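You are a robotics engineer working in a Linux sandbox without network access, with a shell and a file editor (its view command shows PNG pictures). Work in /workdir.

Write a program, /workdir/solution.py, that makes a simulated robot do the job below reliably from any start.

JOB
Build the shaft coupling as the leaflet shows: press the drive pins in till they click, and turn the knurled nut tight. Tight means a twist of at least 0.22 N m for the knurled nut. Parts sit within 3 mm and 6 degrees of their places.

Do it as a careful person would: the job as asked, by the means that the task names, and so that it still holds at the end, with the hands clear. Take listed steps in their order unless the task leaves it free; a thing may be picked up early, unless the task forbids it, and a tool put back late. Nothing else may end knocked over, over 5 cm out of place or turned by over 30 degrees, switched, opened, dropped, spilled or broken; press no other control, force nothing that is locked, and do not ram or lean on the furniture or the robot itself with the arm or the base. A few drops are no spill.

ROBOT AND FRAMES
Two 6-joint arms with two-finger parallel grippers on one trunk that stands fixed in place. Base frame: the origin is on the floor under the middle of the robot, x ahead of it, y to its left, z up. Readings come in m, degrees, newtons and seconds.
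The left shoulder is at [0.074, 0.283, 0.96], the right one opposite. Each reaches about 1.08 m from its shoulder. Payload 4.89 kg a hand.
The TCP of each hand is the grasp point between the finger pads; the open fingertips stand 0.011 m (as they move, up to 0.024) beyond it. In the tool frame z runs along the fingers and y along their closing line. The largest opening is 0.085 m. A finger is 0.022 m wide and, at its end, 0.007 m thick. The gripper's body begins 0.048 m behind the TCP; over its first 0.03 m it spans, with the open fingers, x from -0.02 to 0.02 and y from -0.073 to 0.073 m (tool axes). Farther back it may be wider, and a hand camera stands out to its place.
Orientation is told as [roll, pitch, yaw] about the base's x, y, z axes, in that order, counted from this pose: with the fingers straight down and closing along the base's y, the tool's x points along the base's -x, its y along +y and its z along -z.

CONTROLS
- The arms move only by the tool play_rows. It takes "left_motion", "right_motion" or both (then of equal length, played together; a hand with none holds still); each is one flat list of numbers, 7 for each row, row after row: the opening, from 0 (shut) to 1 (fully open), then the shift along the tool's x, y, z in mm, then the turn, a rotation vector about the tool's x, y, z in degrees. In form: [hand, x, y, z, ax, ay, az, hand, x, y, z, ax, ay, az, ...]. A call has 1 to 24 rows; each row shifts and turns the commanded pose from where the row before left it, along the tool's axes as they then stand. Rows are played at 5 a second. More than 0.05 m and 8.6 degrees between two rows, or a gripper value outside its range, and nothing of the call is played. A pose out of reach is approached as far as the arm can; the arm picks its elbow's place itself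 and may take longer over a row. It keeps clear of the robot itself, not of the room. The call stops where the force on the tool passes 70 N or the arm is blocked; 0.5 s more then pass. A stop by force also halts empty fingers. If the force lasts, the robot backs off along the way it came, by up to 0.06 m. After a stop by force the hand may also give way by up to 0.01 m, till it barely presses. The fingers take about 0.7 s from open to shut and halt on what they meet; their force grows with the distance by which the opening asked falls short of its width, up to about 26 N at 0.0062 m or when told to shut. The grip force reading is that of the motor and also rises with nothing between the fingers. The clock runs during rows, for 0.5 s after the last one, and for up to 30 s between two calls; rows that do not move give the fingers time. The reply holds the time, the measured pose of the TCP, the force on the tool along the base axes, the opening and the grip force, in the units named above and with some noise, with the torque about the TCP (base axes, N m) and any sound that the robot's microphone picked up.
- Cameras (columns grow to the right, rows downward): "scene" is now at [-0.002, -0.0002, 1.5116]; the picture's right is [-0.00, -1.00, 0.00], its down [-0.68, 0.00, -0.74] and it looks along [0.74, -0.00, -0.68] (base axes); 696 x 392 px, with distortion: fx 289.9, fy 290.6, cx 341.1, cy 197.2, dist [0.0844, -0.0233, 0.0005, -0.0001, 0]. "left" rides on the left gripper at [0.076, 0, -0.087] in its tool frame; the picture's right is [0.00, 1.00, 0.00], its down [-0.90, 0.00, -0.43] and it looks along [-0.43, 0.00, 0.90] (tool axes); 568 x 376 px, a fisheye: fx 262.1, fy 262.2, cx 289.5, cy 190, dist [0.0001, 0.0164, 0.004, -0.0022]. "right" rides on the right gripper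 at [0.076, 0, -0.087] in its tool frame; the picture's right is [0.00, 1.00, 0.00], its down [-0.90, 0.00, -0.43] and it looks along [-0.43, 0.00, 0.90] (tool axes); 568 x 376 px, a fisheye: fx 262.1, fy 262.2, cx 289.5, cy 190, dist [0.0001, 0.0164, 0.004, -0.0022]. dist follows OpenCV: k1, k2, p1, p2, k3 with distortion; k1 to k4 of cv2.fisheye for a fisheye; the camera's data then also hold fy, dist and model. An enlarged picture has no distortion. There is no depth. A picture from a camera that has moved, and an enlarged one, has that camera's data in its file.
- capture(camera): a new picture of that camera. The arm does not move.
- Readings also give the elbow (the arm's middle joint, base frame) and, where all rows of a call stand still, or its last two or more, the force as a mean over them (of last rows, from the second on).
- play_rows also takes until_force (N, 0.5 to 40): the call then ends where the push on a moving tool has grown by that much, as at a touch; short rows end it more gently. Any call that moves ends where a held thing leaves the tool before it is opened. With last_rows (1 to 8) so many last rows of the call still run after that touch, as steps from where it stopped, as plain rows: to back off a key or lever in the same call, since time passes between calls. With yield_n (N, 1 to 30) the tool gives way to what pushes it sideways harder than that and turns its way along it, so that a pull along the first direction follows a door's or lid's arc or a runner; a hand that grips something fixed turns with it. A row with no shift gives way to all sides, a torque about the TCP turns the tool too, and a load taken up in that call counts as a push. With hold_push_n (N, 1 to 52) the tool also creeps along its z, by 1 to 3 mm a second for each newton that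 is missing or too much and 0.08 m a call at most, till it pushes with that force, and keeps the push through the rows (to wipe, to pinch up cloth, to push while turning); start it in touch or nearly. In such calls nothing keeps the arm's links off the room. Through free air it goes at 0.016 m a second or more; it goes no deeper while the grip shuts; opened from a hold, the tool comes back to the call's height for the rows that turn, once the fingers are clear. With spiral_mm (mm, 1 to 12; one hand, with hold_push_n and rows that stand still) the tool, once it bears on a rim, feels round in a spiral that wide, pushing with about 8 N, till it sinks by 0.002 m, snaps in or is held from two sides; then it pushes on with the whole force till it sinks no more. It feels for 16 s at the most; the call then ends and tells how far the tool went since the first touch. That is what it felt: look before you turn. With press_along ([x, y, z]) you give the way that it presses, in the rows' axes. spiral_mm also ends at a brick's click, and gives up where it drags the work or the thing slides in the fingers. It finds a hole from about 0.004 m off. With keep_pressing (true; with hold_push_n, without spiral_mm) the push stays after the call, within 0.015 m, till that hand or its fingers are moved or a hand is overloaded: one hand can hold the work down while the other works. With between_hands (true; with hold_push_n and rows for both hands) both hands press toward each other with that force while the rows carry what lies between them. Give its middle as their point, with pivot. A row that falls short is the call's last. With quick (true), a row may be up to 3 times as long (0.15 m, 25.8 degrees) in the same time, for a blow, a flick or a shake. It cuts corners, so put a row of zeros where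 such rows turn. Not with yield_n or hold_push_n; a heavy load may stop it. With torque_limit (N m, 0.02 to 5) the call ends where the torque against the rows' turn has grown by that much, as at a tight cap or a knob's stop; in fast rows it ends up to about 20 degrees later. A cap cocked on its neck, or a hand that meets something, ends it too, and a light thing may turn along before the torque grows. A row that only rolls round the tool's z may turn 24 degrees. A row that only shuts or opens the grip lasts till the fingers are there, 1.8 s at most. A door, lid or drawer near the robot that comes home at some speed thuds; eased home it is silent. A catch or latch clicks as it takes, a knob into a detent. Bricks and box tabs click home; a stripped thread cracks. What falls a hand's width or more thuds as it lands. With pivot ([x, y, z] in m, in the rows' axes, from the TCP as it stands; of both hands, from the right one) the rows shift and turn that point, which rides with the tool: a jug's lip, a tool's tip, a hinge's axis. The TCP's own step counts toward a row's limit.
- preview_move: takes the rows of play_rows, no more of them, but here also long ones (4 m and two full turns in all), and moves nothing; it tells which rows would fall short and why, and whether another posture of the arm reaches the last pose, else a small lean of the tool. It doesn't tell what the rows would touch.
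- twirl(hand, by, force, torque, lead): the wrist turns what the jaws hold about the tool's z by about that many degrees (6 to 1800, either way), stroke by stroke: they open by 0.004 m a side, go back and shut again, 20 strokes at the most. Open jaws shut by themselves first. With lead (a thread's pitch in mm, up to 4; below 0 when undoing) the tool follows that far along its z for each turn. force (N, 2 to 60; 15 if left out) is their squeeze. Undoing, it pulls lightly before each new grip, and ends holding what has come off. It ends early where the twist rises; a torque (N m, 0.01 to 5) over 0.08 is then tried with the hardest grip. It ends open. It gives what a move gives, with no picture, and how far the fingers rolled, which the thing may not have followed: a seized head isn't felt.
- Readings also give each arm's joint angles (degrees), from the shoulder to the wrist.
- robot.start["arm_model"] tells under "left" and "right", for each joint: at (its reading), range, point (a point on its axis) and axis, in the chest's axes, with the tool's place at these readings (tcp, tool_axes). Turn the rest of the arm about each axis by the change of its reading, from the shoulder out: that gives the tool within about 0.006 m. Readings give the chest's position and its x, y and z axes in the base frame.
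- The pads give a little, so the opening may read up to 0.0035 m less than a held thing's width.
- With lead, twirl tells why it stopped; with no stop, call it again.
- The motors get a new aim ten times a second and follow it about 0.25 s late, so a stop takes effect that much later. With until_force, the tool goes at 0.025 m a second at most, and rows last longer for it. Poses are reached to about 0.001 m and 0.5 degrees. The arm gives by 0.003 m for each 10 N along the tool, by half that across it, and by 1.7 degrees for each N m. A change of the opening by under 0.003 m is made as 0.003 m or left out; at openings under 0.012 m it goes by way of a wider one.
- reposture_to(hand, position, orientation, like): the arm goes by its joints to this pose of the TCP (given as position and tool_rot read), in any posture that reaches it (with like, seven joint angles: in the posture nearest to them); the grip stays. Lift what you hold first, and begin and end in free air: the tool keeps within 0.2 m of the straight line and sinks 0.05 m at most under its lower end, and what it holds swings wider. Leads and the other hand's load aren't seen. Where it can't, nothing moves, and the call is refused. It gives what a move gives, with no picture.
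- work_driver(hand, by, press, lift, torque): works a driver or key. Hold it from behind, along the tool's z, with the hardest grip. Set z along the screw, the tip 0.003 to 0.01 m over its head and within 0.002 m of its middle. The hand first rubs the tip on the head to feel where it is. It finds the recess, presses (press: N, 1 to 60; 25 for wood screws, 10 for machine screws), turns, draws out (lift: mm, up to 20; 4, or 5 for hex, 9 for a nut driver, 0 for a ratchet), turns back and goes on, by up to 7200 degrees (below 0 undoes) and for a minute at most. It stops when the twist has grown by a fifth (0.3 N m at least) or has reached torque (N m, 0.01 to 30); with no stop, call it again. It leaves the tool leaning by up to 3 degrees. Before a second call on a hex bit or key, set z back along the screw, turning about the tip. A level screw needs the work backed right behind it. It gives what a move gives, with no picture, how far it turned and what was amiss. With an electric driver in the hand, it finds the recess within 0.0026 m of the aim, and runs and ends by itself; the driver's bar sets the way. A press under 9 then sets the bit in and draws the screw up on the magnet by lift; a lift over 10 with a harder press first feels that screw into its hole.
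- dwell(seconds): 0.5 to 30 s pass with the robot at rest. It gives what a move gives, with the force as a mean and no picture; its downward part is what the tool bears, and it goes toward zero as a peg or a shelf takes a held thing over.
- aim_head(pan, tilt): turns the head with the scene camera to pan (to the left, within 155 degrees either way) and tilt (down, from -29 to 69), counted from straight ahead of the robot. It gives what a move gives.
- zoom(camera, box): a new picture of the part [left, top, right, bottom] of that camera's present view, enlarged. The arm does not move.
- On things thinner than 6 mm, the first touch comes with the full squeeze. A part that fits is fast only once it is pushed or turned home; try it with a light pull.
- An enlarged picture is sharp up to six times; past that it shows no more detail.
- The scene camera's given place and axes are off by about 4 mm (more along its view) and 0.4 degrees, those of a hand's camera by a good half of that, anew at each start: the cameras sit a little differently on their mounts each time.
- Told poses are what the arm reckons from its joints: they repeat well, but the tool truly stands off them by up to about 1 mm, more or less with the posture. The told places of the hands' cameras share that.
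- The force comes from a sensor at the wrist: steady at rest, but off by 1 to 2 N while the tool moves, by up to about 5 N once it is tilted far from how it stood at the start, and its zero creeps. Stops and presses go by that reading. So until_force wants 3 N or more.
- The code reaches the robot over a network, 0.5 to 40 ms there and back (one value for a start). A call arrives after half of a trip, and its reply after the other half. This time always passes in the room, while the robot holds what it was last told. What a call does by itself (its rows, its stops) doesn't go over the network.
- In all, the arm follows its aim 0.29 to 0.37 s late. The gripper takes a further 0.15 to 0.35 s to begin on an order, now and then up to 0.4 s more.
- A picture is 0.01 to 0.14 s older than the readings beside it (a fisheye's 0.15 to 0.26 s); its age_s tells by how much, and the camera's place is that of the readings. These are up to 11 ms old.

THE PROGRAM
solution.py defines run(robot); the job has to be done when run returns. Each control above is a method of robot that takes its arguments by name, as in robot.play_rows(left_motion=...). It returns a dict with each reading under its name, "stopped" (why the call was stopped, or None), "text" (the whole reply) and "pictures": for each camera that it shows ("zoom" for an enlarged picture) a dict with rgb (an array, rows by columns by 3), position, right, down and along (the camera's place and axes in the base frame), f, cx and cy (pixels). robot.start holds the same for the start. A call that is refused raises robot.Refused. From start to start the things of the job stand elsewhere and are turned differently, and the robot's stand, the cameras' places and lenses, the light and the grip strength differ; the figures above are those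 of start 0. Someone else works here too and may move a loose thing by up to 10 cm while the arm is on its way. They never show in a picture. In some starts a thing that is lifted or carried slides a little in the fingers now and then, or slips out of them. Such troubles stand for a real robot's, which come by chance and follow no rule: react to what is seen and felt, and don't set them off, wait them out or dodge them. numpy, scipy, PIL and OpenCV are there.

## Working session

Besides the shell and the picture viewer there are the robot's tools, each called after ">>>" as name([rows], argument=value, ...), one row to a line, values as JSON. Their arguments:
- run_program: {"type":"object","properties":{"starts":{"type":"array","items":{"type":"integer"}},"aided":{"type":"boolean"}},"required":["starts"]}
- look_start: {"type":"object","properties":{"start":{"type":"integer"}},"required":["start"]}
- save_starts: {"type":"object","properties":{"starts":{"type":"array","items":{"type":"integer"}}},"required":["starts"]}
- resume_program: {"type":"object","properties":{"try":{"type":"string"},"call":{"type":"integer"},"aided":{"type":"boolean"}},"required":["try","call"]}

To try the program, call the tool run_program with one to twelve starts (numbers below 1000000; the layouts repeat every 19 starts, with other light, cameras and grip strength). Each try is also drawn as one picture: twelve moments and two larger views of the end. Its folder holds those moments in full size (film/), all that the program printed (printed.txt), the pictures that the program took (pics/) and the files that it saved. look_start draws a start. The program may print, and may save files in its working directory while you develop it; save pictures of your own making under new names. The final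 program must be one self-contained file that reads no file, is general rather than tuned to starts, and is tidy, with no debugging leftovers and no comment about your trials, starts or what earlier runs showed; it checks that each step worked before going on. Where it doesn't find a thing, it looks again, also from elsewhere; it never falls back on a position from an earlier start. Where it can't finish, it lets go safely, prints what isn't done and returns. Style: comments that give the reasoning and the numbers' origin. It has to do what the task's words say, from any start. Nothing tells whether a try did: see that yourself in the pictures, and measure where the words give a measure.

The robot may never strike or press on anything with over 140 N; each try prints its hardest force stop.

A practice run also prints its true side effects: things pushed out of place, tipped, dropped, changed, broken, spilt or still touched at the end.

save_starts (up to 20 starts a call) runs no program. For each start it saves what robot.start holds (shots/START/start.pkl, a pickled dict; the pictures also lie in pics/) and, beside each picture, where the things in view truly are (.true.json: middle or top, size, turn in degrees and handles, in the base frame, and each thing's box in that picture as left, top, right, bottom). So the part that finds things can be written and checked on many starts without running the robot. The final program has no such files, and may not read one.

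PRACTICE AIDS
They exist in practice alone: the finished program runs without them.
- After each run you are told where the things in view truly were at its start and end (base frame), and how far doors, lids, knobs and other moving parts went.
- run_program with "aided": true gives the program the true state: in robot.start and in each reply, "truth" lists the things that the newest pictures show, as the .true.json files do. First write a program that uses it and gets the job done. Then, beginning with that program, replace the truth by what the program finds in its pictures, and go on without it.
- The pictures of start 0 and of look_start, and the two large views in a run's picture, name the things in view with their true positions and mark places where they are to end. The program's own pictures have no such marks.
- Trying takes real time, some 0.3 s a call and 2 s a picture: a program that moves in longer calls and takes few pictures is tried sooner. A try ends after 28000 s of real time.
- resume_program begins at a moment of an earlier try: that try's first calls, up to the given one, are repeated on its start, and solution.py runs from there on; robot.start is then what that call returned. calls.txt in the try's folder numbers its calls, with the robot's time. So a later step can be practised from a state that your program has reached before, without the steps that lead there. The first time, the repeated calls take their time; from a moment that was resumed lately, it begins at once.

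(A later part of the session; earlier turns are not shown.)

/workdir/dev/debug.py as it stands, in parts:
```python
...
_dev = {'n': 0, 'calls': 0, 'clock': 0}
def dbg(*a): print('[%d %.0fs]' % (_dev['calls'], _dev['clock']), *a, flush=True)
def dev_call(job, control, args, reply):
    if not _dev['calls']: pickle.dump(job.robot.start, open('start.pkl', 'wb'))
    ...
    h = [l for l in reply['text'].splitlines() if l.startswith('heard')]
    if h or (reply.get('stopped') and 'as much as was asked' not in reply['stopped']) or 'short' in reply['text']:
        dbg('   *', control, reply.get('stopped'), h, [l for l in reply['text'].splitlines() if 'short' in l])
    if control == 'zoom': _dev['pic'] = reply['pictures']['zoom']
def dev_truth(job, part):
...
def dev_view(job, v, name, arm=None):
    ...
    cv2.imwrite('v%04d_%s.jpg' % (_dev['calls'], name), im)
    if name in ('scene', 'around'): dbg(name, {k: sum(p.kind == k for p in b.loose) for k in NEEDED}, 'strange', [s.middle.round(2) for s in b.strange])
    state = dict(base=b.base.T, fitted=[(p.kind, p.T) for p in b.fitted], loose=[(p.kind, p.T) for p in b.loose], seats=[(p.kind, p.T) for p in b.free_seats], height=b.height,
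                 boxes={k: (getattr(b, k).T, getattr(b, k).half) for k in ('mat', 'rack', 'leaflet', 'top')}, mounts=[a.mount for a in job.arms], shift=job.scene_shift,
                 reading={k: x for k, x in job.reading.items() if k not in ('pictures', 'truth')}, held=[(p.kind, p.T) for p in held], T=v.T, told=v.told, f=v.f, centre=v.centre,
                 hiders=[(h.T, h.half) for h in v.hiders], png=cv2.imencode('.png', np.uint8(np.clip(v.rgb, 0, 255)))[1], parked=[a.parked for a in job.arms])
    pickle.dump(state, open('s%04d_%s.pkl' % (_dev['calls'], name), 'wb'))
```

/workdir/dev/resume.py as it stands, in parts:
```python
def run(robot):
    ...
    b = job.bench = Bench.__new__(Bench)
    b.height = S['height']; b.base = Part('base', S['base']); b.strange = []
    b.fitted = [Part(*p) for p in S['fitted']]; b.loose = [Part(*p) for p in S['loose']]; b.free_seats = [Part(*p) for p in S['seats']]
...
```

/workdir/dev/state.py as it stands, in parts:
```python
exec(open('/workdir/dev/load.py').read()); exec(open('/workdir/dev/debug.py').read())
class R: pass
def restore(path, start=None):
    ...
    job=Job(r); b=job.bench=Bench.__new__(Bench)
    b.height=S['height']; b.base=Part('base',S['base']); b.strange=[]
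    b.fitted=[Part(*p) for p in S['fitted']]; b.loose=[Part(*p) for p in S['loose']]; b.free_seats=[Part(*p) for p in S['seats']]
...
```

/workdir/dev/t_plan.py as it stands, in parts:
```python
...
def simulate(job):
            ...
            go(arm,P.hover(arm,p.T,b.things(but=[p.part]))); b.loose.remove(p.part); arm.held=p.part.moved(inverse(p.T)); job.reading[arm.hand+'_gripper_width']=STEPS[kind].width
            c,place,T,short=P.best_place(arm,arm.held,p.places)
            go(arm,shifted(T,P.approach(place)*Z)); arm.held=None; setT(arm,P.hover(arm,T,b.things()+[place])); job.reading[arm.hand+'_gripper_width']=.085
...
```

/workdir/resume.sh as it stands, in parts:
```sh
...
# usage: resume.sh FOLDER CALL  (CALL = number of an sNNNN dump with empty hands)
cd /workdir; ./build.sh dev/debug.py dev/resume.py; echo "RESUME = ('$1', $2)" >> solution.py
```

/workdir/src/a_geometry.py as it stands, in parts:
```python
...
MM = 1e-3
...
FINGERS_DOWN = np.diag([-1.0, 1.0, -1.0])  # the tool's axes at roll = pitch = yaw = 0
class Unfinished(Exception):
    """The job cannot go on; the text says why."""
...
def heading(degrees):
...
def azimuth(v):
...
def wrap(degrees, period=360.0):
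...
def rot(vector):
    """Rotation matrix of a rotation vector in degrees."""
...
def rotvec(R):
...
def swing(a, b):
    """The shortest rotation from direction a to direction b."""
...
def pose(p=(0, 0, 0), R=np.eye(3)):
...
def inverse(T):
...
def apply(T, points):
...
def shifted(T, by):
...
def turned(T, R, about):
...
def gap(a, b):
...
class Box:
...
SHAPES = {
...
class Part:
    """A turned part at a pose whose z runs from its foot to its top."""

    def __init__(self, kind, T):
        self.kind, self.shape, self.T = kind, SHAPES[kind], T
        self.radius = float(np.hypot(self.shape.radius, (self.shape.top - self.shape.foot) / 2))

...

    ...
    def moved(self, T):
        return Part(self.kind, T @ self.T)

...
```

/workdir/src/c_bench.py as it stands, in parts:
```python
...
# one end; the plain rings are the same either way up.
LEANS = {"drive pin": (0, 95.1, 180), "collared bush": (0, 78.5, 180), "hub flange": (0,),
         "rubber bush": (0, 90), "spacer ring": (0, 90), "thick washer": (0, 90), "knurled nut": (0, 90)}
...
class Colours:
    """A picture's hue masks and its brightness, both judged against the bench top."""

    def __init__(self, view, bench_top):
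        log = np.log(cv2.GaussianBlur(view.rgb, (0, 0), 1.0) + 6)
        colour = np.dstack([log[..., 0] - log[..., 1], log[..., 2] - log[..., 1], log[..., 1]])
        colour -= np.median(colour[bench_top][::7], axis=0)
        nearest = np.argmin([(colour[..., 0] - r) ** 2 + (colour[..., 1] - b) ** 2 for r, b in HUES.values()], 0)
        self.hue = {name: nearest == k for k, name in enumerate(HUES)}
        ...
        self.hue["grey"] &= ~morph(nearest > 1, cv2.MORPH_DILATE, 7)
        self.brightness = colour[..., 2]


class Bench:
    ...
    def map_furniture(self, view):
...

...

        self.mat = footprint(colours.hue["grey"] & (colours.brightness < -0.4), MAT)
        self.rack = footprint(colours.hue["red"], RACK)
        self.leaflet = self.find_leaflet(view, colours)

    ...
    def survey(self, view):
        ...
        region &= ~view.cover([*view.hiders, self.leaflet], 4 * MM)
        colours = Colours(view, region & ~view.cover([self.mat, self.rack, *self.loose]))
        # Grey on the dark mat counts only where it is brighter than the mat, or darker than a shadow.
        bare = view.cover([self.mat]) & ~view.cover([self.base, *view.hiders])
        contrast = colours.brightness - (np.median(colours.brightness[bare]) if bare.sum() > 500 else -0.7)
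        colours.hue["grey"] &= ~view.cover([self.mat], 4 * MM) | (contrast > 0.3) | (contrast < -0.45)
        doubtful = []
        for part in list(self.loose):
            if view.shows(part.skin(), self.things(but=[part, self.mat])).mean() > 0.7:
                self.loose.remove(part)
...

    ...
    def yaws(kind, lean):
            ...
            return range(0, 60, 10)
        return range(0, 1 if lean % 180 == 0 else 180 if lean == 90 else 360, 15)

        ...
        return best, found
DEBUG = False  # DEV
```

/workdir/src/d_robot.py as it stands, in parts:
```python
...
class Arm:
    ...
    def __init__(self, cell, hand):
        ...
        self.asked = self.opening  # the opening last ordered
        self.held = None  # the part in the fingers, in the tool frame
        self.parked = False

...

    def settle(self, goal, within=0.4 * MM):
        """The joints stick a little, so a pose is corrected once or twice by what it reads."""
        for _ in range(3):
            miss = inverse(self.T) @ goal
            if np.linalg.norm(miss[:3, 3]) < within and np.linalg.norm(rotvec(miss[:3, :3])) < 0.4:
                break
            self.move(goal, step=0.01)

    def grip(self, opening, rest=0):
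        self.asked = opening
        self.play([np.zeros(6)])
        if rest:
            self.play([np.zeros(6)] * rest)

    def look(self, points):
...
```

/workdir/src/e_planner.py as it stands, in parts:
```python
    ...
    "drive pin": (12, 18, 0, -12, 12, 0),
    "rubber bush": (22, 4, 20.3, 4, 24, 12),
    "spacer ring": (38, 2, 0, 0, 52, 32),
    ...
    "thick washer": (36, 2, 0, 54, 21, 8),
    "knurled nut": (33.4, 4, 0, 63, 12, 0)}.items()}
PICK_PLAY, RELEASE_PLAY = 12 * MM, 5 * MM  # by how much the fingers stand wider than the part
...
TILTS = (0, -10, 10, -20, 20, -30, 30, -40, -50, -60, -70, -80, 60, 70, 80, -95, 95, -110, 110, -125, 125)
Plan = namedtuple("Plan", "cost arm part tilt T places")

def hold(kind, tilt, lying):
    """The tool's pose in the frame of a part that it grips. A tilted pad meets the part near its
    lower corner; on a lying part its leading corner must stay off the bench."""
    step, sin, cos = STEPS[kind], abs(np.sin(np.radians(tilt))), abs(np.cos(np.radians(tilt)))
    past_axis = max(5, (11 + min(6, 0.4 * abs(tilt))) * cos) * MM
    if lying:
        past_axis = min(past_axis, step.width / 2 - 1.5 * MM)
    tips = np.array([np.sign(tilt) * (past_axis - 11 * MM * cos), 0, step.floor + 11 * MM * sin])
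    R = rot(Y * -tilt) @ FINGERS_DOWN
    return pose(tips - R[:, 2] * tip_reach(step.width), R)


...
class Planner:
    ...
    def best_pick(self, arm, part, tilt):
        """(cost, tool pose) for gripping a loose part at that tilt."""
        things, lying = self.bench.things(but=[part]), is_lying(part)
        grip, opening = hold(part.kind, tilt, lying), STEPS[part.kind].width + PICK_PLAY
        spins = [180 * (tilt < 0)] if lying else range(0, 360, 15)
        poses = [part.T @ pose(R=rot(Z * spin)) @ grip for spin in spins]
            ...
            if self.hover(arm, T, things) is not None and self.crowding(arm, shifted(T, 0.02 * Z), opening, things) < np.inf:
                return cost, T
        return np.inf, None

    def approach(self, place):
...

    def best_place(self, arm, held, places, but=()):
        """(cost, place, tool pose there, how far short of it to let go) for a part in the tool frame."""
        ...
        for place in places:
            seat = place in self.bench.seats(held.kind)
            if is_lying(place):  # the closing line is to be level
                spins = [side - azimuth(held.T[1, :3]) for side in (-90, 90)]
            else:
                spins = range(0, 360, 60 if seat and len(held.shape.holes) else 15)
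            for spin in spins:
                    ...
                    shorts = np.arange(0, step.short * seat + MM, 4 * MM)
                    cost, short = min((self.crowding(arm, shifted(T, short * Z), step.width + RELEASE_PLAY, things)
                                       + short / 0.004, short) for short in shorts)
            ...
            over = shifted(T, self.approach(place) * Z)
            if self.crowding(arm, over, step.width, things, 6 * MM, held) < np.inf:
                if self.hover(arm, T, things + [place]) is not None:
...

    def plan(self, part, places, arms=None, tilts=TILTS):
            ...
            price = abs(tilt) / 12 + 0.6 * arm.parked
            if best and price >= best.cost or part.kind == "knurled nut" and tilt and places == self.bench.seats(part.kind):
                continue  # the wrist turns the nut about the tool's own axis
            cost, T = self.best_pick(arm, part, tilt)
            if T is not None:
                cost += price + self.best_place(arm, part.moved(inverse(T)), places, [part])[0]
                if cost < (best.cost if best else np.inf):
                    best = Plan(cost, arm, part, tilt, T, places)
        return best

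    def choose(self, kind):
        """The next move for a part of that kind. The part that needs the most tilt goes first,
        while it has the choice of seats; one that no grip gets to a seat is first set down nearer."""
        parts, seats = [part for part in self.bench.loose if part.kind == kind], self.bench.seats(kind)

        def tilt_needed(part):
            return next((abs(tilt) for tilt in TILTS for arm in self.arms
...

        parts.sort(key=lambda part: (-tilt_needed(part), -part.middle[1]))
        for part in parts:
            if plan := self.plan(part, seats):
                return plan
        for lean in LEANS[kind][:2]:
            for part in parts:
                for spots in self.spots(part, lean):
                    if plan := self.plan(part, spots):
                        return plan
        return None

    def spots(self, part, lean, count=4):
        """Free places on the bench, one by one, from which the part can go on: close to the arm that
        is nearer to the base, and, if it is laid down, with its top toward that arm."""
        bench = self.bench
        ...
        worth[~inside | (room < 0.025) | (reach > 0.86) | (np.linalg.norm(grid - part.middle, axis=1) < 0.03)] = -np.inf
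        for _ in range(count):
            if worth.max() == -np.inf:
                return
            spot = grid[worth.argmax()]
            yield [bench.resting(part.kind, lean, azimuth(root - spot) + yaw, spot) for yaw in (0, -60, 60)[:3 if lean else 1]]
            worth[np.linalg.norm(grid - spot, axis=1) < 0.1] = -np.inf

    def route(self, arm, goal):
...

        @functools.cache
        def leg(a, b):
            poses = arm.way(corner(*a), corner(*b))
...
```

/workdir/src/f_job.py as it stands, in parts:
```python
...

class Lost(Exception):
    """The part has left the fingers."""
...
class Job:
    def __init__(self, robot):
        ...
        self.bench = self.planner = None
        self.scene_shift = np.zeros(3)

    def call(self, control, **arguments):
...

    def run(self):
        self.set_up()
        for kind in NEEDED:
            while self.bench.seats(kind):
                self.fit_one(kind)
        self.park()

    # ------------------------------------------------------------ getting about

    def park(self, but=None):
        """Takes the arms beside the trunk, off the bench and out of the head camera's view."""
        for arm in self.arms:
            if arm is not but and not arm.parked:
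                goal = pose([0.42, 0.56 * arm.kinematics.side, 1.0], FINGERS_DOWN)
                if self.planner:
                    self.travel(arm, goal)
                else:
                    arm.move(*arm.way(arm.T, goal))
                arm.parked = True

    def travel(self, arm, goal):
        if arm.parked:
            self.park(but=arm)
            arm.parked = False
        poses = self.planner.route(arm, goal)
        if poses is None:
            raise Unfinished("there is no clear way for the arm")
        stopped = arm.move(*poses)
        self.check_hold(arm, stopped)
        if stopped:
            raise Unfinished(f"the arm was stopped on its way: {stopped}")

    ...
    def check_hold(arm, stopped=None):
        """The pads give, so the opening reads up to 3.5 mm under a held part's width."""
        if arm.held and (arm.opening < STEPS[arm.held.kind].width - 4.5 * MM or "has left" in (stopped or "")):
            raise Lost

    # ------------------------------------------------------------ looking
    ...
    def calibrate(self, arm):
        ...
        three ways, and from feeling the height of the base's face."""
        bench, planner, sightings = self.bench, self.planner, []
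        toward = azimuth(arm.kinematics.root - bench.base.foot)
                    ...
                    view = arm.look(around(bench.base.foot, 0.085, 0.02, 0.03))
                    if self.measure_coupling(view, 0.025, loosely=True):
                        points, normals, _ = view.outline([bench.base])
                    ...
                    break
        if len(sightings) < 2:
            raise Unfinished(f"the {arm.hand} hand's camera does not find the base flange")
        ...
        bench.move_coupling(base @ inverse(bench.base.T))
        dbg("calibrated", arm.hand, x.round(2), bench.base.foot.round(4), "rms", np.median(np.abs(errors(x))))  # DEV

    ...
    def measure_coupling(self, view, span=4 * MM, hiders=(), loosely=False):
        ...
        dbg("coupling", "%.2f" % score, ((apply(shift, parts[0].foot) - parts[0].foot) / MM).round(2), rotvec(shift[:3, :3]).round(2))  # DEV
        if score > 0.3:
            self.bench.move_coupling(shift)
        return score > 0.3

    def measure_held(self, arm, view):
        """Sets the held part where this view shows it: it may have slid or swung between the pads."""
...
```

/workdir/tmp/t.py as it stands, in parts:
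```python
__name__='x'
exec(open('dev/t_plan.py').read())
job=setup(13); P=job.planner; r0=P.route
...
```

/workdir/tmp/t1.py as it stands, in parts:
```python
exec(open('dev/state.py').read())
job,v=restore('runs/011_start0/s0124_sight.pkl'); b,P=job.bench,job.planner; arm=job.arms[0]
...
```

View /workdir/tmp/m.png

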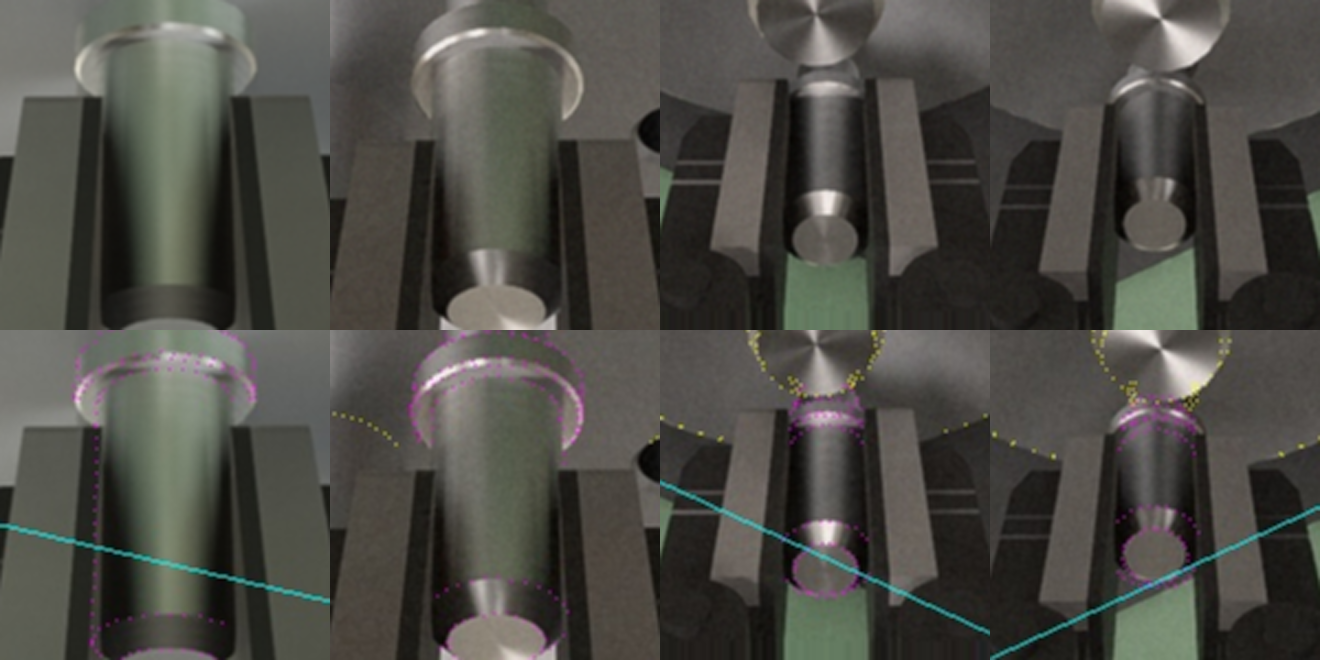

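```bash
cd /workdir && python3 - <<'E'
def edit(p, pairs):
    s=open(p).read()
    for a,b in pairs:
        assert s.count(a)==1,(p,a,s.count(a))
        s=s.replace(a,b)
    open(p,'w').write(s)
edit('src/a_geometry.py',[('''    """A turned part at a pose whose z runs from its foot to its top."""

    def __init__(self, kind, T):
        self.kind, self.shape, self.T = kind, SHAPES[kind], T
''','''    """A turned part at a pose whose z runs from its foot to its top. A perched part rests on or
    against something else, not flat on the bench."""

    def __init__(self, kind, T, perched=False):
        self.kind, self.shape, self.T, self.perched = kind, SHAPES[kind], T, perched
'''),('return Part(self.kind, T @ self.T)','return Part(self.kind, T @ self.T, self.perched)')])
edit('src/c_bench.py',[
('"drive pin": (0, 95.1, 180)','"drive pin": (0, 95.1)'),
('''    """A picture's hue masks and its brightness, both judged against the bench top."""

    def __init__(self, view, bench_top):''','''    """A picture's hue masks and its brightness, both judged against the bench top. plain masks a
    surface whose colour is the top's plus the offset."""

    def __init__(self, view, plain, offset=0.0):'''),
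('''        colour -= np.median(colour[bench_top][::7], axis=0)
''','''        colour -= np.median(colour[plain][::7], axis=0) - offset
'''),
('''        self.brightness = colour[..., 2]''','''        self.colour, self.brightness = colour, colour[..., 2]'''),
('''        self.rack = footprint(colours.hue["red"], RACK)
''','''        self.mat_colour = np.median(colours.colour[view.cover([self.mat]) & (colours.brightness < -0.4)], axis=0)
        self.rack = footprint(colours.hue["red"], RACK)
'''),
('''        colours = Colours(view, region & ~view.cover([self.mat, self.rack, *self.loose]))
        # Grey on the dark mat counts only where it is brighter than the mat, or darker than a shadow.
        bare = view.cover([self.mat]) & ~view.cover([self.base, *view.hiders])
        contrast = colours.brightness - (np.median(colours.brightness[bare]) if bare.sum() > 500 else -0.7)
''','''        bare = region & ~view.cover([self.rack, *self.coupling(), *self.loose], 2 * MM)
        top, mat = bare & ~view.cover([self.mat]), bare & view.cover([self.mat])
        if bare.sum() < 2000:
            return
        colours = Colours(view, top) if top.sum() > 0.25 * mat.sum() else Colours(view, mat, self.mat_colour)
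        # Grey on the dark mat counts only where it is brighter than the mat, or darker than a shadow.
        contrast = colours.brightness - (np.median(colours.brightness[mat]) if mat.sum() > 500 else self.mat_colour[2])
'''),
('''            if view.shows(part.skin(), self.things(but=[part, self.mat])).mean() > 0.7:''',
 '''            if not part.perched and view.shows(part.skin(), self.things(but=[part, self.mat])).mean() > 0.7:'''),
('''        return range(0, 1 if lean % 180 == 0 else 180 if lean == 90 else 360, 15)''',
 '''        if lean == 90:  # either end of a ring may count as its top; the nearer one is easier to reach
            return range(90, 270, 15)
        return range(0, 360 if lean % 180 else 1, 15)'''),
])
edit('src/d_robot.py',[
('''        self.held = None  # the part in the fingers, in the tool frame
''','''        self.held, self.width = None, 0.0  # the part in the fingers, in the tool frame, and its width there
'''),
('''    def settle(self, goal, within=0.4 * MM):
        """The joints stick a little, so a pose is corrected once or twice by what it reads."""
        for _ in range(3):
            miss = inverse(self.T) @ goal
            if np.linalg.norm(miss[:3, 3]) < within and np.linalg.norm(rotvec(miss[:3, :3])) < 0.4:
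                break
            self.move(goal, step=0.01)

    def grip(self, opening, rest=0):
        self.asked = opening
        self.play([np.zeros(6)])
        if rest:
            self.play([np.zeros(6)] * rest)
''','''    def settle(self, goal, within):
        """The joints stick a little, so a pose is corrected once or twice by what it reads."""
        for _ in range(2):
            miss = inverse(self.T) @ goal
            if np.linalg.norm(miss[:3, 3]) < within and np.linalg.norm(rotvec(miss[:3, :3])) < 0.6:
                break
            self.move(goal, step=0.01, rest=1)

    def grip(self, opening):
        """Orders the opening and waits until the fingers stand still."""
        self.asked = opening
        for _ in range(3):
            before = self.opening
            if abs(before - opening) < 0.6 * MM:
                break
            self.play([np.zeros(6)])
            if abs(self.opening - before) < 0.7 * MM:
                break
'''),
])
edit('src/e_planner.py',[
('(22, 4, 20.3, 4, 24, 12)','(22, 4, 19.8, 4, 24, 12)'),
('(33.4, 4, 0, 63, 12, 0)','(33.4, 4, 0, 63.5, 12, 0)'),
('''Plan = namedtuple("Plan", "cost arm part tilt T places")''','''Plan = namedtuple("Plan", "cost arm part tilt T width places")'''),
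('''    """The tool's pose in the frame of a part that it grips. A tilted pad meets the part near its
    lower corner; on a lying part its leading corner must stay off the bench."""
    step, sin, cos = STEPS[kind], abs(np.sin(np.radians(tilt))), abs(np.cos(np.radians(tilt)))
    past_axis = max(5, (11 + min(6, 0.4 * abs(tilt))) * cos) * MM
    if lying:
        past_axis = min(past_axis, step.width / 2 - 1.5 * MM)
    tips = np.array([np.sign(tilt) * (past_axis - 11 * MM * cos), 0, step.floor + 11 * MM * sin])
    R = rot(Y * -tilt) @ FINGERS_DOWN
    return pose(tips - R[:, 2] * tip_reach(step.width), R)
''','''    """The tool's pose in the frame of a part that it grips, and the width there. A tilted pad
    (22 mm wide) meets the part near its lower corner; on a lying part that must stay off the bench."""
    step, sin, cos = STEPS[kind], abs(np.sin(np.radians(tilt))), abs(np.cos(np.radians(tilt)))
    width, height = step.width, step.floor + 11 * MM * sin
    if abs(tilt) > 90 and kind == "collared bush":  # from its foot's side it is taken by the body
        width, height = 28 * MM, (28 - 11 * sin) * MM
    elif abs(tilt) > 90:  # from the foot's side the pad passes over a pin's collar
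        height += 13 * MM * cos / sin
    past_axis = max(5, (11 + min(6, 0.4 * abs(tilt))) * cos) * MM
    if lying:
        past_axis = min(past_axis, width / 2 - 1.5 * MM)
    tips = np.array([np.sign(tilt) * (past_axis - 11 * MM * cos), 0, height])
    R = rot(Y * -tilt) @ FINGERS_DOWN
    return pose(tips - R[:, 2] * tip_reach(width), R), width
'''),
('''        """(cost, tool pose) for gripping a loose part at that tilt."""
        things, lying = self.bench.things(but=[part]), is_lying(part)
        grip, opening = hold(part.kind, tilt, lying), STEPS[part.kind].width + PICK_PLAY
''','''        """(cost, tool pose, width) for gripping a loose part at that tilt."""
        things, lying = self.bench.things(but=[part]), is_lying(part)
        grip, width = hold(part.kind, tilt, lying)
        opening = width + PICK_PLAY
'''),
('''                return cost, T
        return np.inf, None
''','''                return cost, T, width
        return np.inf, None, width
'''),
('''    def best_place(self, arm, held, places, but=()):''','''    def best_place(self, arm, held, width, places, but=()):'''),
('''            seat = place in self.bench.seats(held.kind)
            if is_lying''','''            seat = place in self.bench.seats(held.kind)
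            # The wrist turns the nut about the tool's own axis, so it has to be held on that.
            if seat and held.kind == "knurled nut" and (gap(held.foot, Z) > 1.8 * MM or held.axis[2] > -0.998):
                continue
            if is_lying'''),
('step.width + RELEASE_PLAY, things)','width + RELEASE_PLAY, things)'),
('self.crowding(arm, over, step.width, things','self.crowding(arm, over, width, things'),
('''            if best and price >= best.cost or part.kind == "knurled nut" and tilt and places == self.bench.seats(part.kind):
                continue  # the wrist turns the nut about the tool's own axis
            cost, T = self.best_pick(arm, part, tilt)
''','''            if best and price >= best.cost:
                continue
            cost, T, width = self.best_pick(arm, part, tilt)
'''),
('part.moved(inverse(T)), places, [part])[0]','part.moved(inverse(T)), width, places, [part])[0]'),
('Plan(cost, arm, part, tilt, T, places)','Plan(cost, arm, part, tilt, T, width, places)'),
('''        parts.sort(key=lambda part: (-tilt_needed(part), -part.middle[1]))''','''        parts.sort(key=lambda part: (not part.perched, -tilt_needed(part), -part.middle[1]))'''),
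('''        """The next move for a part of that kind. The part that needs the most tilt goes first,
        while it has the choice of seats; one that no grip gets to a seat is first set down nearer."""''',
'''        """The next move for a part of that kind. One that lies on the work goes first, then the one
        that needs the most tilt, while it has the choice of seats; one that no grip gets to a seat is
        first set down nearer."""'''),
('''        for part in parts:
            if plan := self.plan(part, seats):
                return plan
        for lean in LEANS[kind][:2]:
            for part in parts:
                for spots in self.spots(part, lean):
                    if plan := self.plan(part, spots):
                        return plan
        return None

    def spots(self, part, lean, count=4):
        """Free places on the bench, one by one, from which the part can go on: close to the arm that
        is nearer to the base, and, if it is laid down, with its top toward that arm."""''','''        for part in parts:
            if tilt_needed(part) >= 0:
                for places in itertools.chain([seats], self.spots(part)):
                    if plan := self.plan(part, places):
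                        return plan
        return None

    def spots(self, part):
        """Free places on the bench from which the part can go on, upright ones first: close to the
        arm that is nearer to the base, and, if it is laid down, with its top toward that arm."""'''),
('''        def tilt_needed(part):''','''        @functools.cache
        def tilt_needed(part):'''),
('''        for _ in range(count):
            if worth.max() == -np.inf:
                return
            spot = grid[worth.argmax()]
            yield [bench.resting(part.kind, lean, azimuth(root - spot) + yaw, spot) for yaw in (0, -60, 60)[:3 if lean else 1]]
            worth[np.linalg.norm(grid - spot, axis=1) < 0.1] = -np.inf
''','''        points = []
        while len(points) < 4 and worth.max() > -np.inf:
            points.append(grid[worth.argmax()])
            worth[np.linalg.norm(grid - points[-1], axis=1) < 0.1] = -np.inf
        return [[bench.resting(part.kind, lean, azimuth(root - point) + yaw, point) for yaw in yaws]
                for lean, yaws in zip(LEANS[part.kind], ([0], [0, -60, 60])) for point in points]

    def viewpoint(self, arm, point, distance, spin):
        """A tool pose from which the hand's camera sees the point, or None. At spin 0 the camera is
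        on the robot's side of the hand."""
        toward = azimuth(arm.kinematics.root - point)
        for tilt in range(0, 60, 10):
            R = tool_axes(tilt * heading(toward + 90), spin + toward - 180)
            T = pose(point - distance * R[:, 2], R)
            if self.crowding(arm, T, FULL_OPENING, self.bench.things(), 0.02) < np.inf:
                return T
        return None
'''),
])
s=open('src/f_job.py').read()
a=s.index('    def measure_held(self'); 
head=s[:a]
head=head.replace('''    def run(self):
        self.set_up()
        for kind in NEEDED:
            while self.bench.seats(kind):
                self.fit_one(kind)
        self.park()
''','''    def run(self):
        self.set_up()
        for kind, count in NEEDED.items():
            # Beyond one move for each part, there are some for regrips and for parts that slip.
            for _ in range(count + 12):
                if self.bench.seats(kind):
                    self.advance(kind)
            if self.bench.seats(kind):
                raise Unfinished(f"a {kind} would not go in")

    def withdraw(self):
        """Sets down what is still held, and takes the hands clear."""
        for arm in self.arms:
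            if arm.held:
                try:
                    self.put_aside(arm)
                except (Unfinished, Lost):
                    self.let_go_here(arm)
        self.park()

    def undone(self):
        if not (self.bench and self.bench.fitted):
            return dict(NEEDED)
        return {kind: len(self.bench.seats(kind)) for kind in NEEDED if self.bench.seats(kind)}
''')
head=head.replace('''        if arm.held and (arm.opening < STEPS[arm.held.kind].width - 4.5 * MM or "has left" in (stopped or "")):
            raise Lost
''','''        if arm.held and (arm.opening < arm.width - 4.5 * MM or "left the tool" in (stopped or "")):
            raise Lost
        return stopped
''')
head=head.replace('''        stopped = arm.move(*poses)
        self.check_hold(arm, stopped)
        if stopped:
''','''        if stopped := self.check_hold(arm, arm.move(*poses)):
''')
head=head.replace('''        """The pads give, so the opening reads up to 3.5 mm under a held part's width."""''','''        """Raises Lost if the part is gone; else hands on why a move was stopped. The pads give, so
        the opening reads up to 3.5 mm under a held part's width."""''')
i=head.index('        bench, planner, sightings = self.bench, self.planner, []'); j=head.index('        if len(sightings) < 2:')
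head=head[:i]+'''        bench, sightings = self.bench, []
        for spin in (-100, 0, 100):
            T = self.planner.viewpoint(arm, bench.base.foot + 0.02 * Z, 0.125, spin)
            if T is not None:
                self.travel(arm, T)
                view = arm.look(around(bench.base.foot, 0.085, 0.02, 0.03))
                if self.measure_coupling(view, 0.025, loosely=True):
                    points, normals, _ = view.outline([bench.base])
                    found, pixels = view.match(points, normals, 2)
                    sightings.append((view, apply(inverse(bench.base.T), points[found]), pixels[found], normals[found]))
'''+head[j:]
head=head.replace('''        if score > 0.3:
            self.bench.move_coupling(shift)
        return score > 0.3
''','''        seen = score > 0.3 and len(view.outline(parts, hiders)[0]) > 120
        if seen:
            self.bench.move_coupling(shift)
        return seen
''')
tail='''    def measure_held(self, arm):
        """Sets the held part where a close look shows it: it may have slid or swung between the pads.
        Returns by how much its ends have moved."""
        T = arm.T
        part, closing = arm.held.moved(T), T[:3, 1]
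        view = arm.look(np.vstack(part.hulls(9 * MM)))
        best, found = 0, None
        for swung in (0, -8, 8, -16, 16, -28, 28):
            guess = part.moved(turned(np.eye(4), rot(closing * swung), T[:3, 3] + 0.018 * T[:3, 2]))
            frame = np.array([np.cross(closing, guess.axis), closing, guess.axis]).T
            guess = guess.moved(pose(view.search([guess], 10 * MM, ways=(frame[:, 0], frame[:, 2]))[1]))
            for _ in range(2):
                guess = guess.moved(view.refine([guess], (2, 0.4, 2, 0.5, 3, 2 * len(part.shape.holes)), frame=frame))
            score = view.score([guess]) - 0.003 * abs(swung)
            if score > best:
                best, found = score, guess
            if best > 0.55:
                break
        if best < 0.25:
            dbg("held not seen", best)  # DEV
            dev_view(self, view, "held", arm)  # DEV
            raise Lost
        dbg("held", "%.2f" % best, ((found.middle - part.middle) @ T[:3, :3] / MM).round(1), (rotvec(found.T[:3, :3] @ part.T[:3, :3].T) @ T[:3, :3]).round(1))  # DEV
        arm.held = found.moved(inverse(T))
        dev_view(self, view, "held", arm)  # DEV
        return np.linalg.norm(found.middle - part.middle) + np.linalg.norm(found.axis - part.axis) * part.radius

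    def sight(self, arm, part):
        """The part as a close look shows it, or None if it is not there any more."""
        bench = self.bench
        view = arm.look(around(part.middle, 0.035 + part.shape.radius * 0.75, 0.01, 0.01))
        if part.perched:
            bench.loose.remove(part)
            bench.hunt(view, part.kind, part.middle, 8 * MM, [part])
        else:
            bench.survey(view)
        near = [other for other in bench.loose if other.kind == part.kind and gap(other.middle, part.middle) < 0.03]
        dev_view(self, view, "sight")  # DEV
        if not near:
            dbg("not there")  # DEV
            return None
        found = min(near, key=lambda other: gap(other.middle, part.middle))
        turn = 3 * (is_lying(found) or len(found.shape.holes) > 0)
        found.T = view.refine([found], (1, 1, 0.5, 0, 0, turn), bench.things(but=[found, bench.mat])) @ found.T
        dbg("sight", "%.2f" % view.score([found]), found.middle.round(3), ((found.middle - part.middle) / MM).round(1), found.axis.round(2), dev_truth(self, found))  # DEV
        return found

    def look_around(self, arm, point):
        """Surveys the bench round the point, as far as someone may have moved a part."""
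        view = arm.look(around(point, 0.15))
        self.bench.survey(view)
        dev_view(self, view, "around")  # DEV

    def missing(self, kind):
        return len(self.bench.seats(kind)) > sum(part.kind == kind for part in self.bench.loose)

    def find(self, kind):
        """Looks from one place after another until all parts of that kind are accounted for: from
        the head, closely at the coupling and at all that is unexplained, then all over the bench."""
        bench = self.bench
        view = self.scene()
        bench.survey(view)
        dev_view(self, view, "scene")  # DEV
        close = [(thing.middle, 0.125, spin) for spin in (0, 110, -110) for thing in [bench.base, *bench.strange]]
        wide = [(np.array([x, y, bench.height]), 0.2, 0) for y in np.linspace(-0.52, 0.52, 5) for x in (0.68, 0.95)]
        for point, distance, spin in close + wide:
            if not self.missing(kind):
                return
            arm = min(self.arms, key=lambda arm: gap(arm.kinematics.root, point) + 0.1 * arm.parked)
            T = self.planner.viewpoint(arm, point, distance, spin)
            if T is None or self.planner.route(arm, T) is None:
                continue
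            self.travel(arm, T)
            view = arm.look(around(point, 0.75 * distance, 0.02, 0.02))
            bench.survey(view)
            if self.missing(kind) and distance < 0.2:
                bench.hunt(view, kind, point, 0.075)
            dev_view(self, view, "find")  # DEV

    # ------------------------------------------------------------ one part

    def advance(self, kind):
        """Makes one move toward getting another part of that kind on to its seat."""
        if self.missing(kind):
            self.find(kind)
        plan = self.planner.choose(kind)
        if plan is None:
            # What is known of the bench may be stale: someone else works here too.
            self.bench.strange = []
            self.bench.loose = [part for part in self.bench.loose if part.kind != kind]
            self.find(kind)
            plan = self.planner.choose(kind)
        if plan is None:
            raise Unfinished(f"no {kind} is to be seen where a hand can take it")
        dbg("==", kind, plan.arm.hand, "tilt", plan.tilt, "cost %.1f" % plan.cost, plan.part.middle.round(3), "" if plan.places[0] in self.bench.free_seats else "SPOT %s" % plan.places[0].foot.round(3))  # DEV
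        try:
            if self.pick(plan):
                self.put(plan.arm, plan.places)
        except Lost:
            dbg("LOST at", plan.arm.T[:3, 3].round(3))  # DEV
            self.rise(plan.arm)
            self.call("dwell", seconds=3)  # a part that fell may still be rolling
            self.look_around(plan.arm, np.array([*plan.arm.T[:2, 3], self.bench.height]))

    def rise(self, arm):
        """Opens a little, and goes straight up to where the hand can open wide."""
        arm.held = None
        arm.grip(arm.width + RELEASE_PLAY)
        up = self.planner.hover(arm, arm.T, self.bench.things())
        arm.move(shifted(arm.T, 0.06 * Z) if up is None else up, step=0.012, rest=0)
        arm.grip(FULL_OPENING)

    def pick(self, plan):
        """Looks at the part from just above, grips it and lifts it; False if that came to nothing."""
        arm, kind, bench, planner = plan.arm, plan.part.kind, self.bench, self.planner
        self.travel(arm, planner.hover(arm, plan.T, bench.things(but=[plan.part])))
        arm.grip(FULL_OPENING)
        part = self.sight(arm, plan.part)
        if part is None:
            self.look_around(arm, plan.part.middle)
            return False
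        plan = planner.plan(part, plan.places, [arm], [plan.tilt])
        if plan is None:
            dbg("no plan after sight")  # DEV
            return False
        above = planner.hover(arm, plan.T, bench.things(but=[part]))
        arm.asked = plan.width + PICK_PLAY
        self.travel(arm, above)
        if arm.move(plan.T, step=5 * MM, rest=1, until_force=8) and arm.T[2, 3] > plan.T[2, 3] + 3 * MM:
            dbg("BUMP", ((arm.T[:3, 3] - plan.T[:3, 3]) / MM).round(1))  # DEV
            arm.move(above, step=0.012)
            return False
        arm.settle(plan.T, (0.5 if kind == "knurled nut" else 1.2) * MM)
        held, arm.width = part.moved(inverse(arm.T)), plan.width
        arm.grip(STEPS[kind].squeeze)
        dbg("gripped", arm.opening, self.reading[arm.hand + "_gripper_force"], ((arm.T[:3, 3] - plan.T[:3, 3]) / MM).round(1), arm.force)  # DEV
        if not -4.5 * MM < arm.opening - plan.width < 2 * MM:
            dbg("BAD GRIP")  # DEV
            arm.grip(max(arm.opening, plan.width) + RELEASE_PLAY)
            arm.move(above, step=0.012)
            return False
        bench.loose.remove(part)
        arm.held = held.moved(pose([0, -held.middle[1], 0]))  # the fingers centre it
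        if gap(part.middle, bench.base.foot) < 0.01:  # it has to come off the shaft first
            if kind == "knurled nut":
                self.unscrew(arm)
            above = shifted(plan.T, Z * (bench.base.foot[2] + bench.base.shape.top + 0.015 - part.lowest()))
        self.check_hold(arm, arm.move(above, step=0.01, rest=0))
        return True

    def put(self, arm, places):
        """Takes the held part to one of the places, or else sets it down where there is room."""
        bench, planner = self.bench, self.planner
        for _ in range(5):
            _, place, T, short = planner.best_place(arm, arm.held, arm.width, places)
            if place is None:
                break
            if place not in bench.free_seats:
                if self.set_down(arm, place, T):
                    return
                continue
            over = shifted(T, planner.approach(place) * Z)
            # The hub would hide the base from the camera, so it stops short to look.
            stops = [shifted(over, -d * heading(azimuth(over[:3, 0]))) for d in (0.06, 0.04) if len(place.shape.holes)]
            self.travel(arm, next((stop for stop in stops if planner.crowding(
                arm, stop, arm.width, bench.things(), 6 * MM, arm.held) < np.inf), over))
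            if self.measure_held(arm) > 3 * MM:
                continue  # the grip has changed, so the plan is made anew
            view = arm.look(np.vstack([around(bench.base.foot, 0.05, 0, 0.02), around(place.foot, 0.02)]))
            self.measure_coupling(view, hiders=[arm.held.moved(arm.T)])
            dev_view(self, view, "over", arm)  # DEV
            T = self.aligned(arm.held, T, place)
            if self.insert(arm, T, short):
                self.inspect(arm, place)
                return
            dbg("NOT IN")  # DEV
            self.check_hold(arm, arm.move(shifted(T, planner.approach(place) * Z), step=0.01))
        self.put_aside(arm)

    def put_aside(self, arm):
        dbg("PUT ASIDE")  # DEV
        for spots in self.planner.spots(arm.held.moved(arm.T)):
            for _ in range(2):
                _, place, T, _ = self.planner.best_place(arm, arm.held, arm.width, spots)
                if place and self.set_down(arm, place, T):
                    return
        raise Unfinished(f"there is no room to set the {arm.held.kind} down")

    def let_go_here(self, arm):
        """The last resort: lowers the held part until it rests on something."""
        arm.move(shifted(arm.T, Z * (self.bench.height - arm.T[2, 3])), step=3 * MM, until_force=4)
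        self.rise(arm)

    def set_down(self, arm, place, T):
        """Stands or lays the held part on the bench; False if the grip or the bench has changed."""
        bench = self.bench
        self.travel(arm, shifted(T, self.planner.approach(place) * Z))
        slid = self.measure_held(arm)
        view = arm.look(around(place.middle, 0.06))
        view.hiders.append(arm.held.moved(arm.T))
        bench.survey(view)
        if slid > 3 * MM or clearance(place.skin(), bench.loose) < 0.012:
            return False
        T = self.aligned(arm.held, T, place)
        self.check_hold(arm, arm.move(shifted(T, 3 * MM * Z), step=5 * MM, rest=0, until_force=8))
        arm.move(shifted(T, -2 * MM * Z), step=0.7 * MM, rest=0, until_force=3)
        bench.loose.append(place)
        self.rise(arm)
        return True

    @staticmethod
    def aligned(held, T, place):
        """The tool pose next to T that has the held part just at its place."""
        part = held.moved(T)
        R = swing(part.axis, place.axis)
        if len(part.shape.holes):
            R = rot(Z * wrap(azimuth(place.T[:3, 0]) - azimuth(R @ part.T[:3, 0]), 60)) @ R
        return shifted(turned(T, R, part.foot), place.foot - part.foot)

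    def insert(self, arm, T, short):
        """Lowers the held part on to its seat, where the tool is at T; False if it bears on a rim."""
        kind = arm.held.kind
        entry = STEPS[kind].entry

        def left():
            return arm.T[2, 3] - T[2, 3]

        if gap(arm.T[:3, 3], T[:3, 3]) > 2 * MM:
            self.check_hold(arm, arm.move(pose([*T[:2, 3], arm.T[2, 3]], T[:3, :3]), step=0.02, rest=0))
        mouth = shifted(T, (entry + 3 * MM) * Z)
        if self.check_hold(arm, arm.move(mouth, step=5 * MM, rest=1, until_force=8)) and left() > entry + 6 * MM:
            return False
        arm.settle(mouth, 0.6 * MM)
        self.heard = ""
        stopped = self.check_hold(arm, arm.move(shifted(T, (short or -1 * MM) * Z), step=2.5 * MM, rest=0, until_force=5))
        dbg("lowered", bool(stopped), "left %.1f" % (left() / MM), "short", short, "miss", ((arm.T[:2, 3] - T[:2, 3]) / MM).round(1), arm.force, self.heard)  # DEV
        if kind == "knurled nut":
            self.tighten(arm)
            return True
        if kind == "drive pin":
            # A pin snaps in at under 20 N. One that has stopped on the rim is first felt into its hole.
            for push, feel in ((22, left() > entry - 1 * MM), (30, True)):
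                if "snap" not in self.heard:
                    self.press(arm, push, feel)
            return "snap" in self.heard or left() < 1.5 * MM
        if stopped and left() > entry - 3 * MM:
            self.press(arm, 10, True)
        return left() < entry - 3 * MM

    def press(self, arm, push, feel):
        z0 = arm.T[2, 3]  # DEV
        options = dict(hold_push_n=push, press_along=[float(v) for v in -Z @ arm.T[:3, :3]])
        self.check_hold(arm, arm.play([np.zeros(6)] * 8, **options, **({"spiral_mm": 3} if feel else {})))
        dbg("pressed", push, feel, "%.1f" % ((arm.T[2, 3] - z0) / MM), arm.force, self.heard)  # DEV

    def tighten(self, arm):
        """Runs the nut down its 12 mm of thread, seven turns, until the twist has risen to TIGHT."""
        for turns in (5, 4):
            stopped = self.call("twirl", hand=arm.hand, by=360 * turns, force=20, torque=TIGHT, lead=PITCH)["stopped"]
            dbg("twirl", self.reading["fingers rolled"], stopped)  # DEV
            if stopped:
                break
        self.tight = "torque asked" in (stopped or "")
        arm.width = arm.opening - RELEASE_PLAY  # the call ends with the jaws open

    def unscrew(self, arm):
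        for _ in range(2):
            stopped = self.call("twirl", hand=arm.hand, by=-1800, force=26, lead=-PITCH)["stopped"]
            dbg("untwirl", self.reading["fingers rolled"], stopped)  # DEV
            if stopped:
                break

    def inspect(self, arm, seat):
        """Lets go and looks. A part that is home counts as fitted; one that hangs is taken off again."""
        bench, entry = self.bench, STEPS[seat.kind].entry
        self.rise(arm)
        view = arm.look(np.vstack([seat.skin(), around(bench.base.foot, 0.05, 0, 0.02), around(seat.foot, 0.02)]))
        self.measure_coupling(view, hiders=[seat])
        coupling = bench.coupling()
        part = seat.moved(pose(Z * entry / 2))
        part = part.moved(pose(view.search([part], entry / 2 + 2 * MM, coupling, ways=(Z, 0.02 * X))[1]))
        part = part.moved(view.refine([part], (0.3, 0.3, 2, 0, 0, len(part.shape.holes)), coupling))
        score, off = view.score([part], coupling), part.foot - seat.foot
        dbg("inspect", "%.2f" % score, (off / MM).round(1))  # DEV
        # The job allows 3 mm; the camera is good to about 1 mm.
        if score > 0.3 and abs(off[2]) < 2 * MM and (self.tight or seat.kind != "knurled nut"):
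            bench.fitted.append(part)
            bench.free_seats.remove(seat)
        elif score > 0.4:
            dbg("HANGS")  # DEV
            bench.loose.append(Part(part.kind, part.T, perched=True))
        dev_view(self, view, "inspect")  # DEV


def run(robot):
    job = Job(robot)
    for task in (job.run, job.withdraw):
        try:
            task()
        except (Unfinished, robot.Refused) as why:
            print("Stopped:", why)
    undone = job.undone()
    print("Not done: " + ", ".join(f"{count} x {kind}" for kind, count in undone.items()) if undone else
          f"The coupling is built, and its nut has been turned to {TIGHT} N m.")
'''
head=head.replace('''class Lost(Exception):''','''TIGHT = 0.33  # N m: half as much again as the job's 0.22, for the wrist sensor's creep
PITCH = 1.75  # mm: the coarse thread of the 12 mm shaft


class Lost(Exception):''').replace('''        self.scene_shift = np.zeros(3)
''','''        self.scene_shift, self.tight = np.zeros(3), False
''')
open('src/f_job.py','w').write(head+tail)
s=open('src/c_bench.py').read()
s=s.replace('''DEBUG = False  # DEV''','''
    def hunt(self, view, kind, point, span, guesses=None):
        """Looks near the point for a part in any pose: one that has fallen on or against something."""
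        things = self.things(but=[self.mat, *self.strange])
        if guesses is None:
            heights = (self.level(point), self.base.foot[2]) + (self.base.foot[2] + 0.022,) * (not self.seats("hub flange"))
            guesses = [self.resting(kind, lean, yaw, point) for lean in LEANS[kind] for yaw in self.yaws(kind, lean)]
            guesses = [g.moved(pose(Z * (height - g.lowest()))) for g in guesses for height in heights]
        searched = sorted(((*view.search([g], span), g) for g in guesses), key=lambda s: -s[0])
        best, found = 0.4, None
        for _, shift, part in searched[:12]:
            part = part.moved(pose(shift))
            for _ in range(2):
                part = part.moved(view.refine([part], (3, 3, 3, 8, 8, 8), things))
            score = view.score([part], things)
            if score > best and clearance(part.skin(), things) > -2 * MM:
                best, found = score, part
        if found:
            self.loose.append(Part(kind, found.T, perched=True))
DEBUG = False  # DEV''')
open('src/c_bench.py','w').write(s)
s=open('dev/debug.py').read()
s=s.replace("height=b.height,","height=b.height, mat_colour=b.mat_colour, perched=[p.perched for p in b.loose], truth=job.reading.get('truth'),")
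s=s.replace("hiders=[(h.T, h.half) for h in v.hiders]","hiders=[(h.T, h.half) for h in v.hiders if isinstance(h, Box)]")
s=s.replace("if name in ('scene', 'around'): dbg(name, {k: sum(p.kind == k for p in b.loose) for k in NEEDED},","if name in ('scene', 'around', 'find'): dbg(name, [sum(p.kind == k for p in b.loose) for k in NEEDED], [(p.kind, p.middle.round(3), p.axis.round(2)) for p in b.loose if p.perched or abs(p.axis[2]) < .9],")
s=s.replace("dbg('   *', control, reply.get('stopped'), h, [l for l in reply['text'].splitlines() if 'short' in l])","dbg('   *', control, (reply.get('stopped') or '')[:110], h, [l[-60:] for l in reply['text'].splitlines() if 'short' in l])")
s=s.replace("if h or (reply","if [l for l in h if l != 'heard: snap' or 'hold_push_n' not in args] or (reply")
s=s.replace("'as much as was asked' not in reply['stopped']","'as much as was asked' not in reply['stopped'] and 'it sank' not in reply['stopped'] and control != 'twirl'")
s=s.replace("def dbg(*a): print('[%d %.0fs]' % (_dev['calls'], _dev['clock']), *a, flush=True)","def dbg(*a):\n    with open('log.txt', 'a') as f: print('[%d %.0fs]' % (_dev['calls'], _dev['clock']), *a, file=f)")
open('dev/debug.py','w').write(s)
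for f in ('dev/state.py','dev/resume.py'):
    s=open(f).read()
    s=s.replace("b.strange=[]","b.strange=[]; b.mat_colour=S.get('mat_colour',np.array([.15,.13,-.8]))").replace("b.strange = []","b.strange = []; b.mat_colour = S.get('mat_colour', np.array([.15, .13, -.8]))")
    open(f,'w').write(s)
s=open('dev/t_plan.py').read()
s=s.replace("P.best_place(arm,arm.held,p.places)","P.best_place(arm,arm.held,p.width,p.places)")
open('dev/t_plan.py','w').write(s)
E
cat > dev/summary.py <<'E'
import sys,glob,re,os
# usage: summary.py RUNNUMBER [full]: anomalies of each try
for d in sorted(glob.glob('/workdir/runs/%03d_*'%int(sys.argv[1])),key=lambda d:int(d.split('start')[-1])):
    L=open(d+'/log.txt').read().splitlines() if os.path.exists(d+'/log.txt') else []
    n=int(d.split('start')[-1]); print('#####',os.path.basename(d),'layout',n%19,L[-1].split(']')[0] if L else '',open(d+'/printed.txt').read().strip()[-300:].replace('\n',' | '))
    last=''
    for l in L:
        w=l.split('] ',1)[1]; odd=False
        if w.startswith('=='): last=l; odd='SPOT' in w or abs(int(re.search(r'tilt (-?\d+)',w)[1]))>30
        elif w.startswith('coupling'): odd=float(w.split()[1])<.45
        elif w.startswith('held ') and 'not' not in w:
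            v=[abs(float(x)) for x in re.findall(r'-?\d+\.\d*',w)]; odd=v[0]<.45 or max(v[1:])>2
        elif w.startswith('sight'): odd=float(w.split()[1])<.42
        elif w.startswith('inspect'):
            v=[abs(float(x)) for x in re.findall(r'-?\d+\.\d*',w)]; odd=v[0]<.45 or max(v[1:])>1.3
        elif w.startswith('pressed'): odd='snap' not in w or 'True' in w
        elif w.startswith('twirl'): odd='None' not in w and 'torque asked' not in w
        elif w.startswith(('lowered','gripped','calibrated','touch')): odd=False
        elif w.startswith('scene'): odd='[6, 6, 1, 1, 1, 1, 1] [] strange []' not in w
        else: odd=True
        if odd:
            if last and last!=l: print('  ',last[:60])
            last=''; print('    ',re.sub(r'array|  +',' ',l)[:200])
E
./build.sh dev/debug.py; python3 dev/t_survey.py 1 17 18 2>&1 | cut -c1-200 | tail; python3 dev/t_plan.py 1 3 12 15 18; df -h /workdir | tail -1; rm -f log.txt
```

```text
1 t 1.3 3.5 base [0.766 0.007 0.762] -29.8 0.58 mat [174. 198.   4.] [-0.    0.   -0.02] rack [ 83. 133.  20.] leaflet [ 10. 423. 304.] lean 30.3 yaw -1.4 top [0.91 0.01 0.72] [0.69 1.29 0.03]
  counts ok strange [] err mean [-14.7   6.8   0. ] max dev [3.4 4.5 0.5]
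  counts ok strange [] err mean [1.3 1.6 0. ] max dev [2.1 3.2 0.5]
17 t 1.1 1.8 base [ 0.836 -0.051  0.762] -29.4 0.6 mat [178. 202.   4.] [ 0.    0.   -0.02] rack [ 85. 134.  20.] leaflet [ 10. 431. 310.] lean 30.9 yaw 3.9 top [ 0.99 -0.06  0.72] [0.71 1.31 0.03]
  counts ok strange [] err mean [ 5.  -1.7  0. ] max dev [6.9 5.1 0.5]
  counts ok strange [] err mean [ 2.  -1.1  0. ] max dev [5.6 4.7 0.5]
18 t 0.9 2.5 base [ 0.836 -0.056  0.762] -29.7 0.63 mat [179. 200.   4.] [-0.   -0.   -0.02] rack [134.  85.  20.] leaflet [ 10. 429. 308.] lean 30.1 yaw 1.6 top [ 0.99 -0.06  0.72] [0.71 1.31 0.03]
  counts ok strange [] err mean [ 4.9 -6.2  0.1] max dev [5.7 1.5 0.5]
  counts ok strange [] err mean [ 1.1 -1.4  0.1] max dev [4.6 2.3 0.5]
1 4s pinR10(1.9) pinL0(0.9) pinL0(0.3) pinL0(0.4) pinL0(0.3) pinL0(0.7) busL20(2.4) busL0(0.7) busL0(0.9) busL0(1.4) busL0(1.1) busL0(1.0) rinR0+12(7.3) flaR0+4(1.4) colR0+4(1.9) wasR0(1.3) nutR0(0.7)
3 4s pinR125>SPOT(13.7) pinL-60(7.6) pinR-50(6.1) pinR20(2.1) pinL10(2.3) pinL0(0.8) pinL0(0.9) busR20(3.0) busR0(0.7) busL0(2.1) busL0(1.2) busL0(1.4) busR-10(3.4) rinR0+12(6.7) flaR0+4(1.5) colR0+4(1.9) wasR0(1.3) nutR0(0.7)
12 4s pinL-50(6.1) pinL20(2.6) pinL10(1.2) pinL0(0.3) pinL0(0.4) pinL0(0.8) busL10(1.8) busL20(2.5) busL0(0.7) busL10(1.9) busL0(1.2) busL0(1.5) rinL0+12(6.6) flaR20(2.6) colR10+4(3.3) wasR10(2.7) nutR30>SPOT(4.4) nutL0(1.3)
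15 2s pinR30(4.9) pinL0(0.9) pinL0(0.4) pinL0(1.2) pinL0(1.3) pinL10(1.9) busL-40(6.0) busL30(4.4) busL20(2.5) busL0(1.8) busR0(1.4) busR0(1.9) rinR0+12(6.7) flaR0+4(1.5) colR20+4(3.9) wasR0(1.5) nutR0(1.0)
18 2s pinL-60(7.2) pinL30(3.2) pinL10(1.8) pinL10(2.6) pinR10(1.8) pinR0(1.2) busL20(3.0) busL0(0.8) busL0(1.3) busR10(2.7) busR0(1.2) busR10(2.2) rinR0+12(6.6) flaR0+4(1.4) colR0+4(1.9) wasR0(1.3) nutR20>SPOT(2.7) nutR0(0.7)
/dev/vda        252G  2.1G   80G   3% /
```

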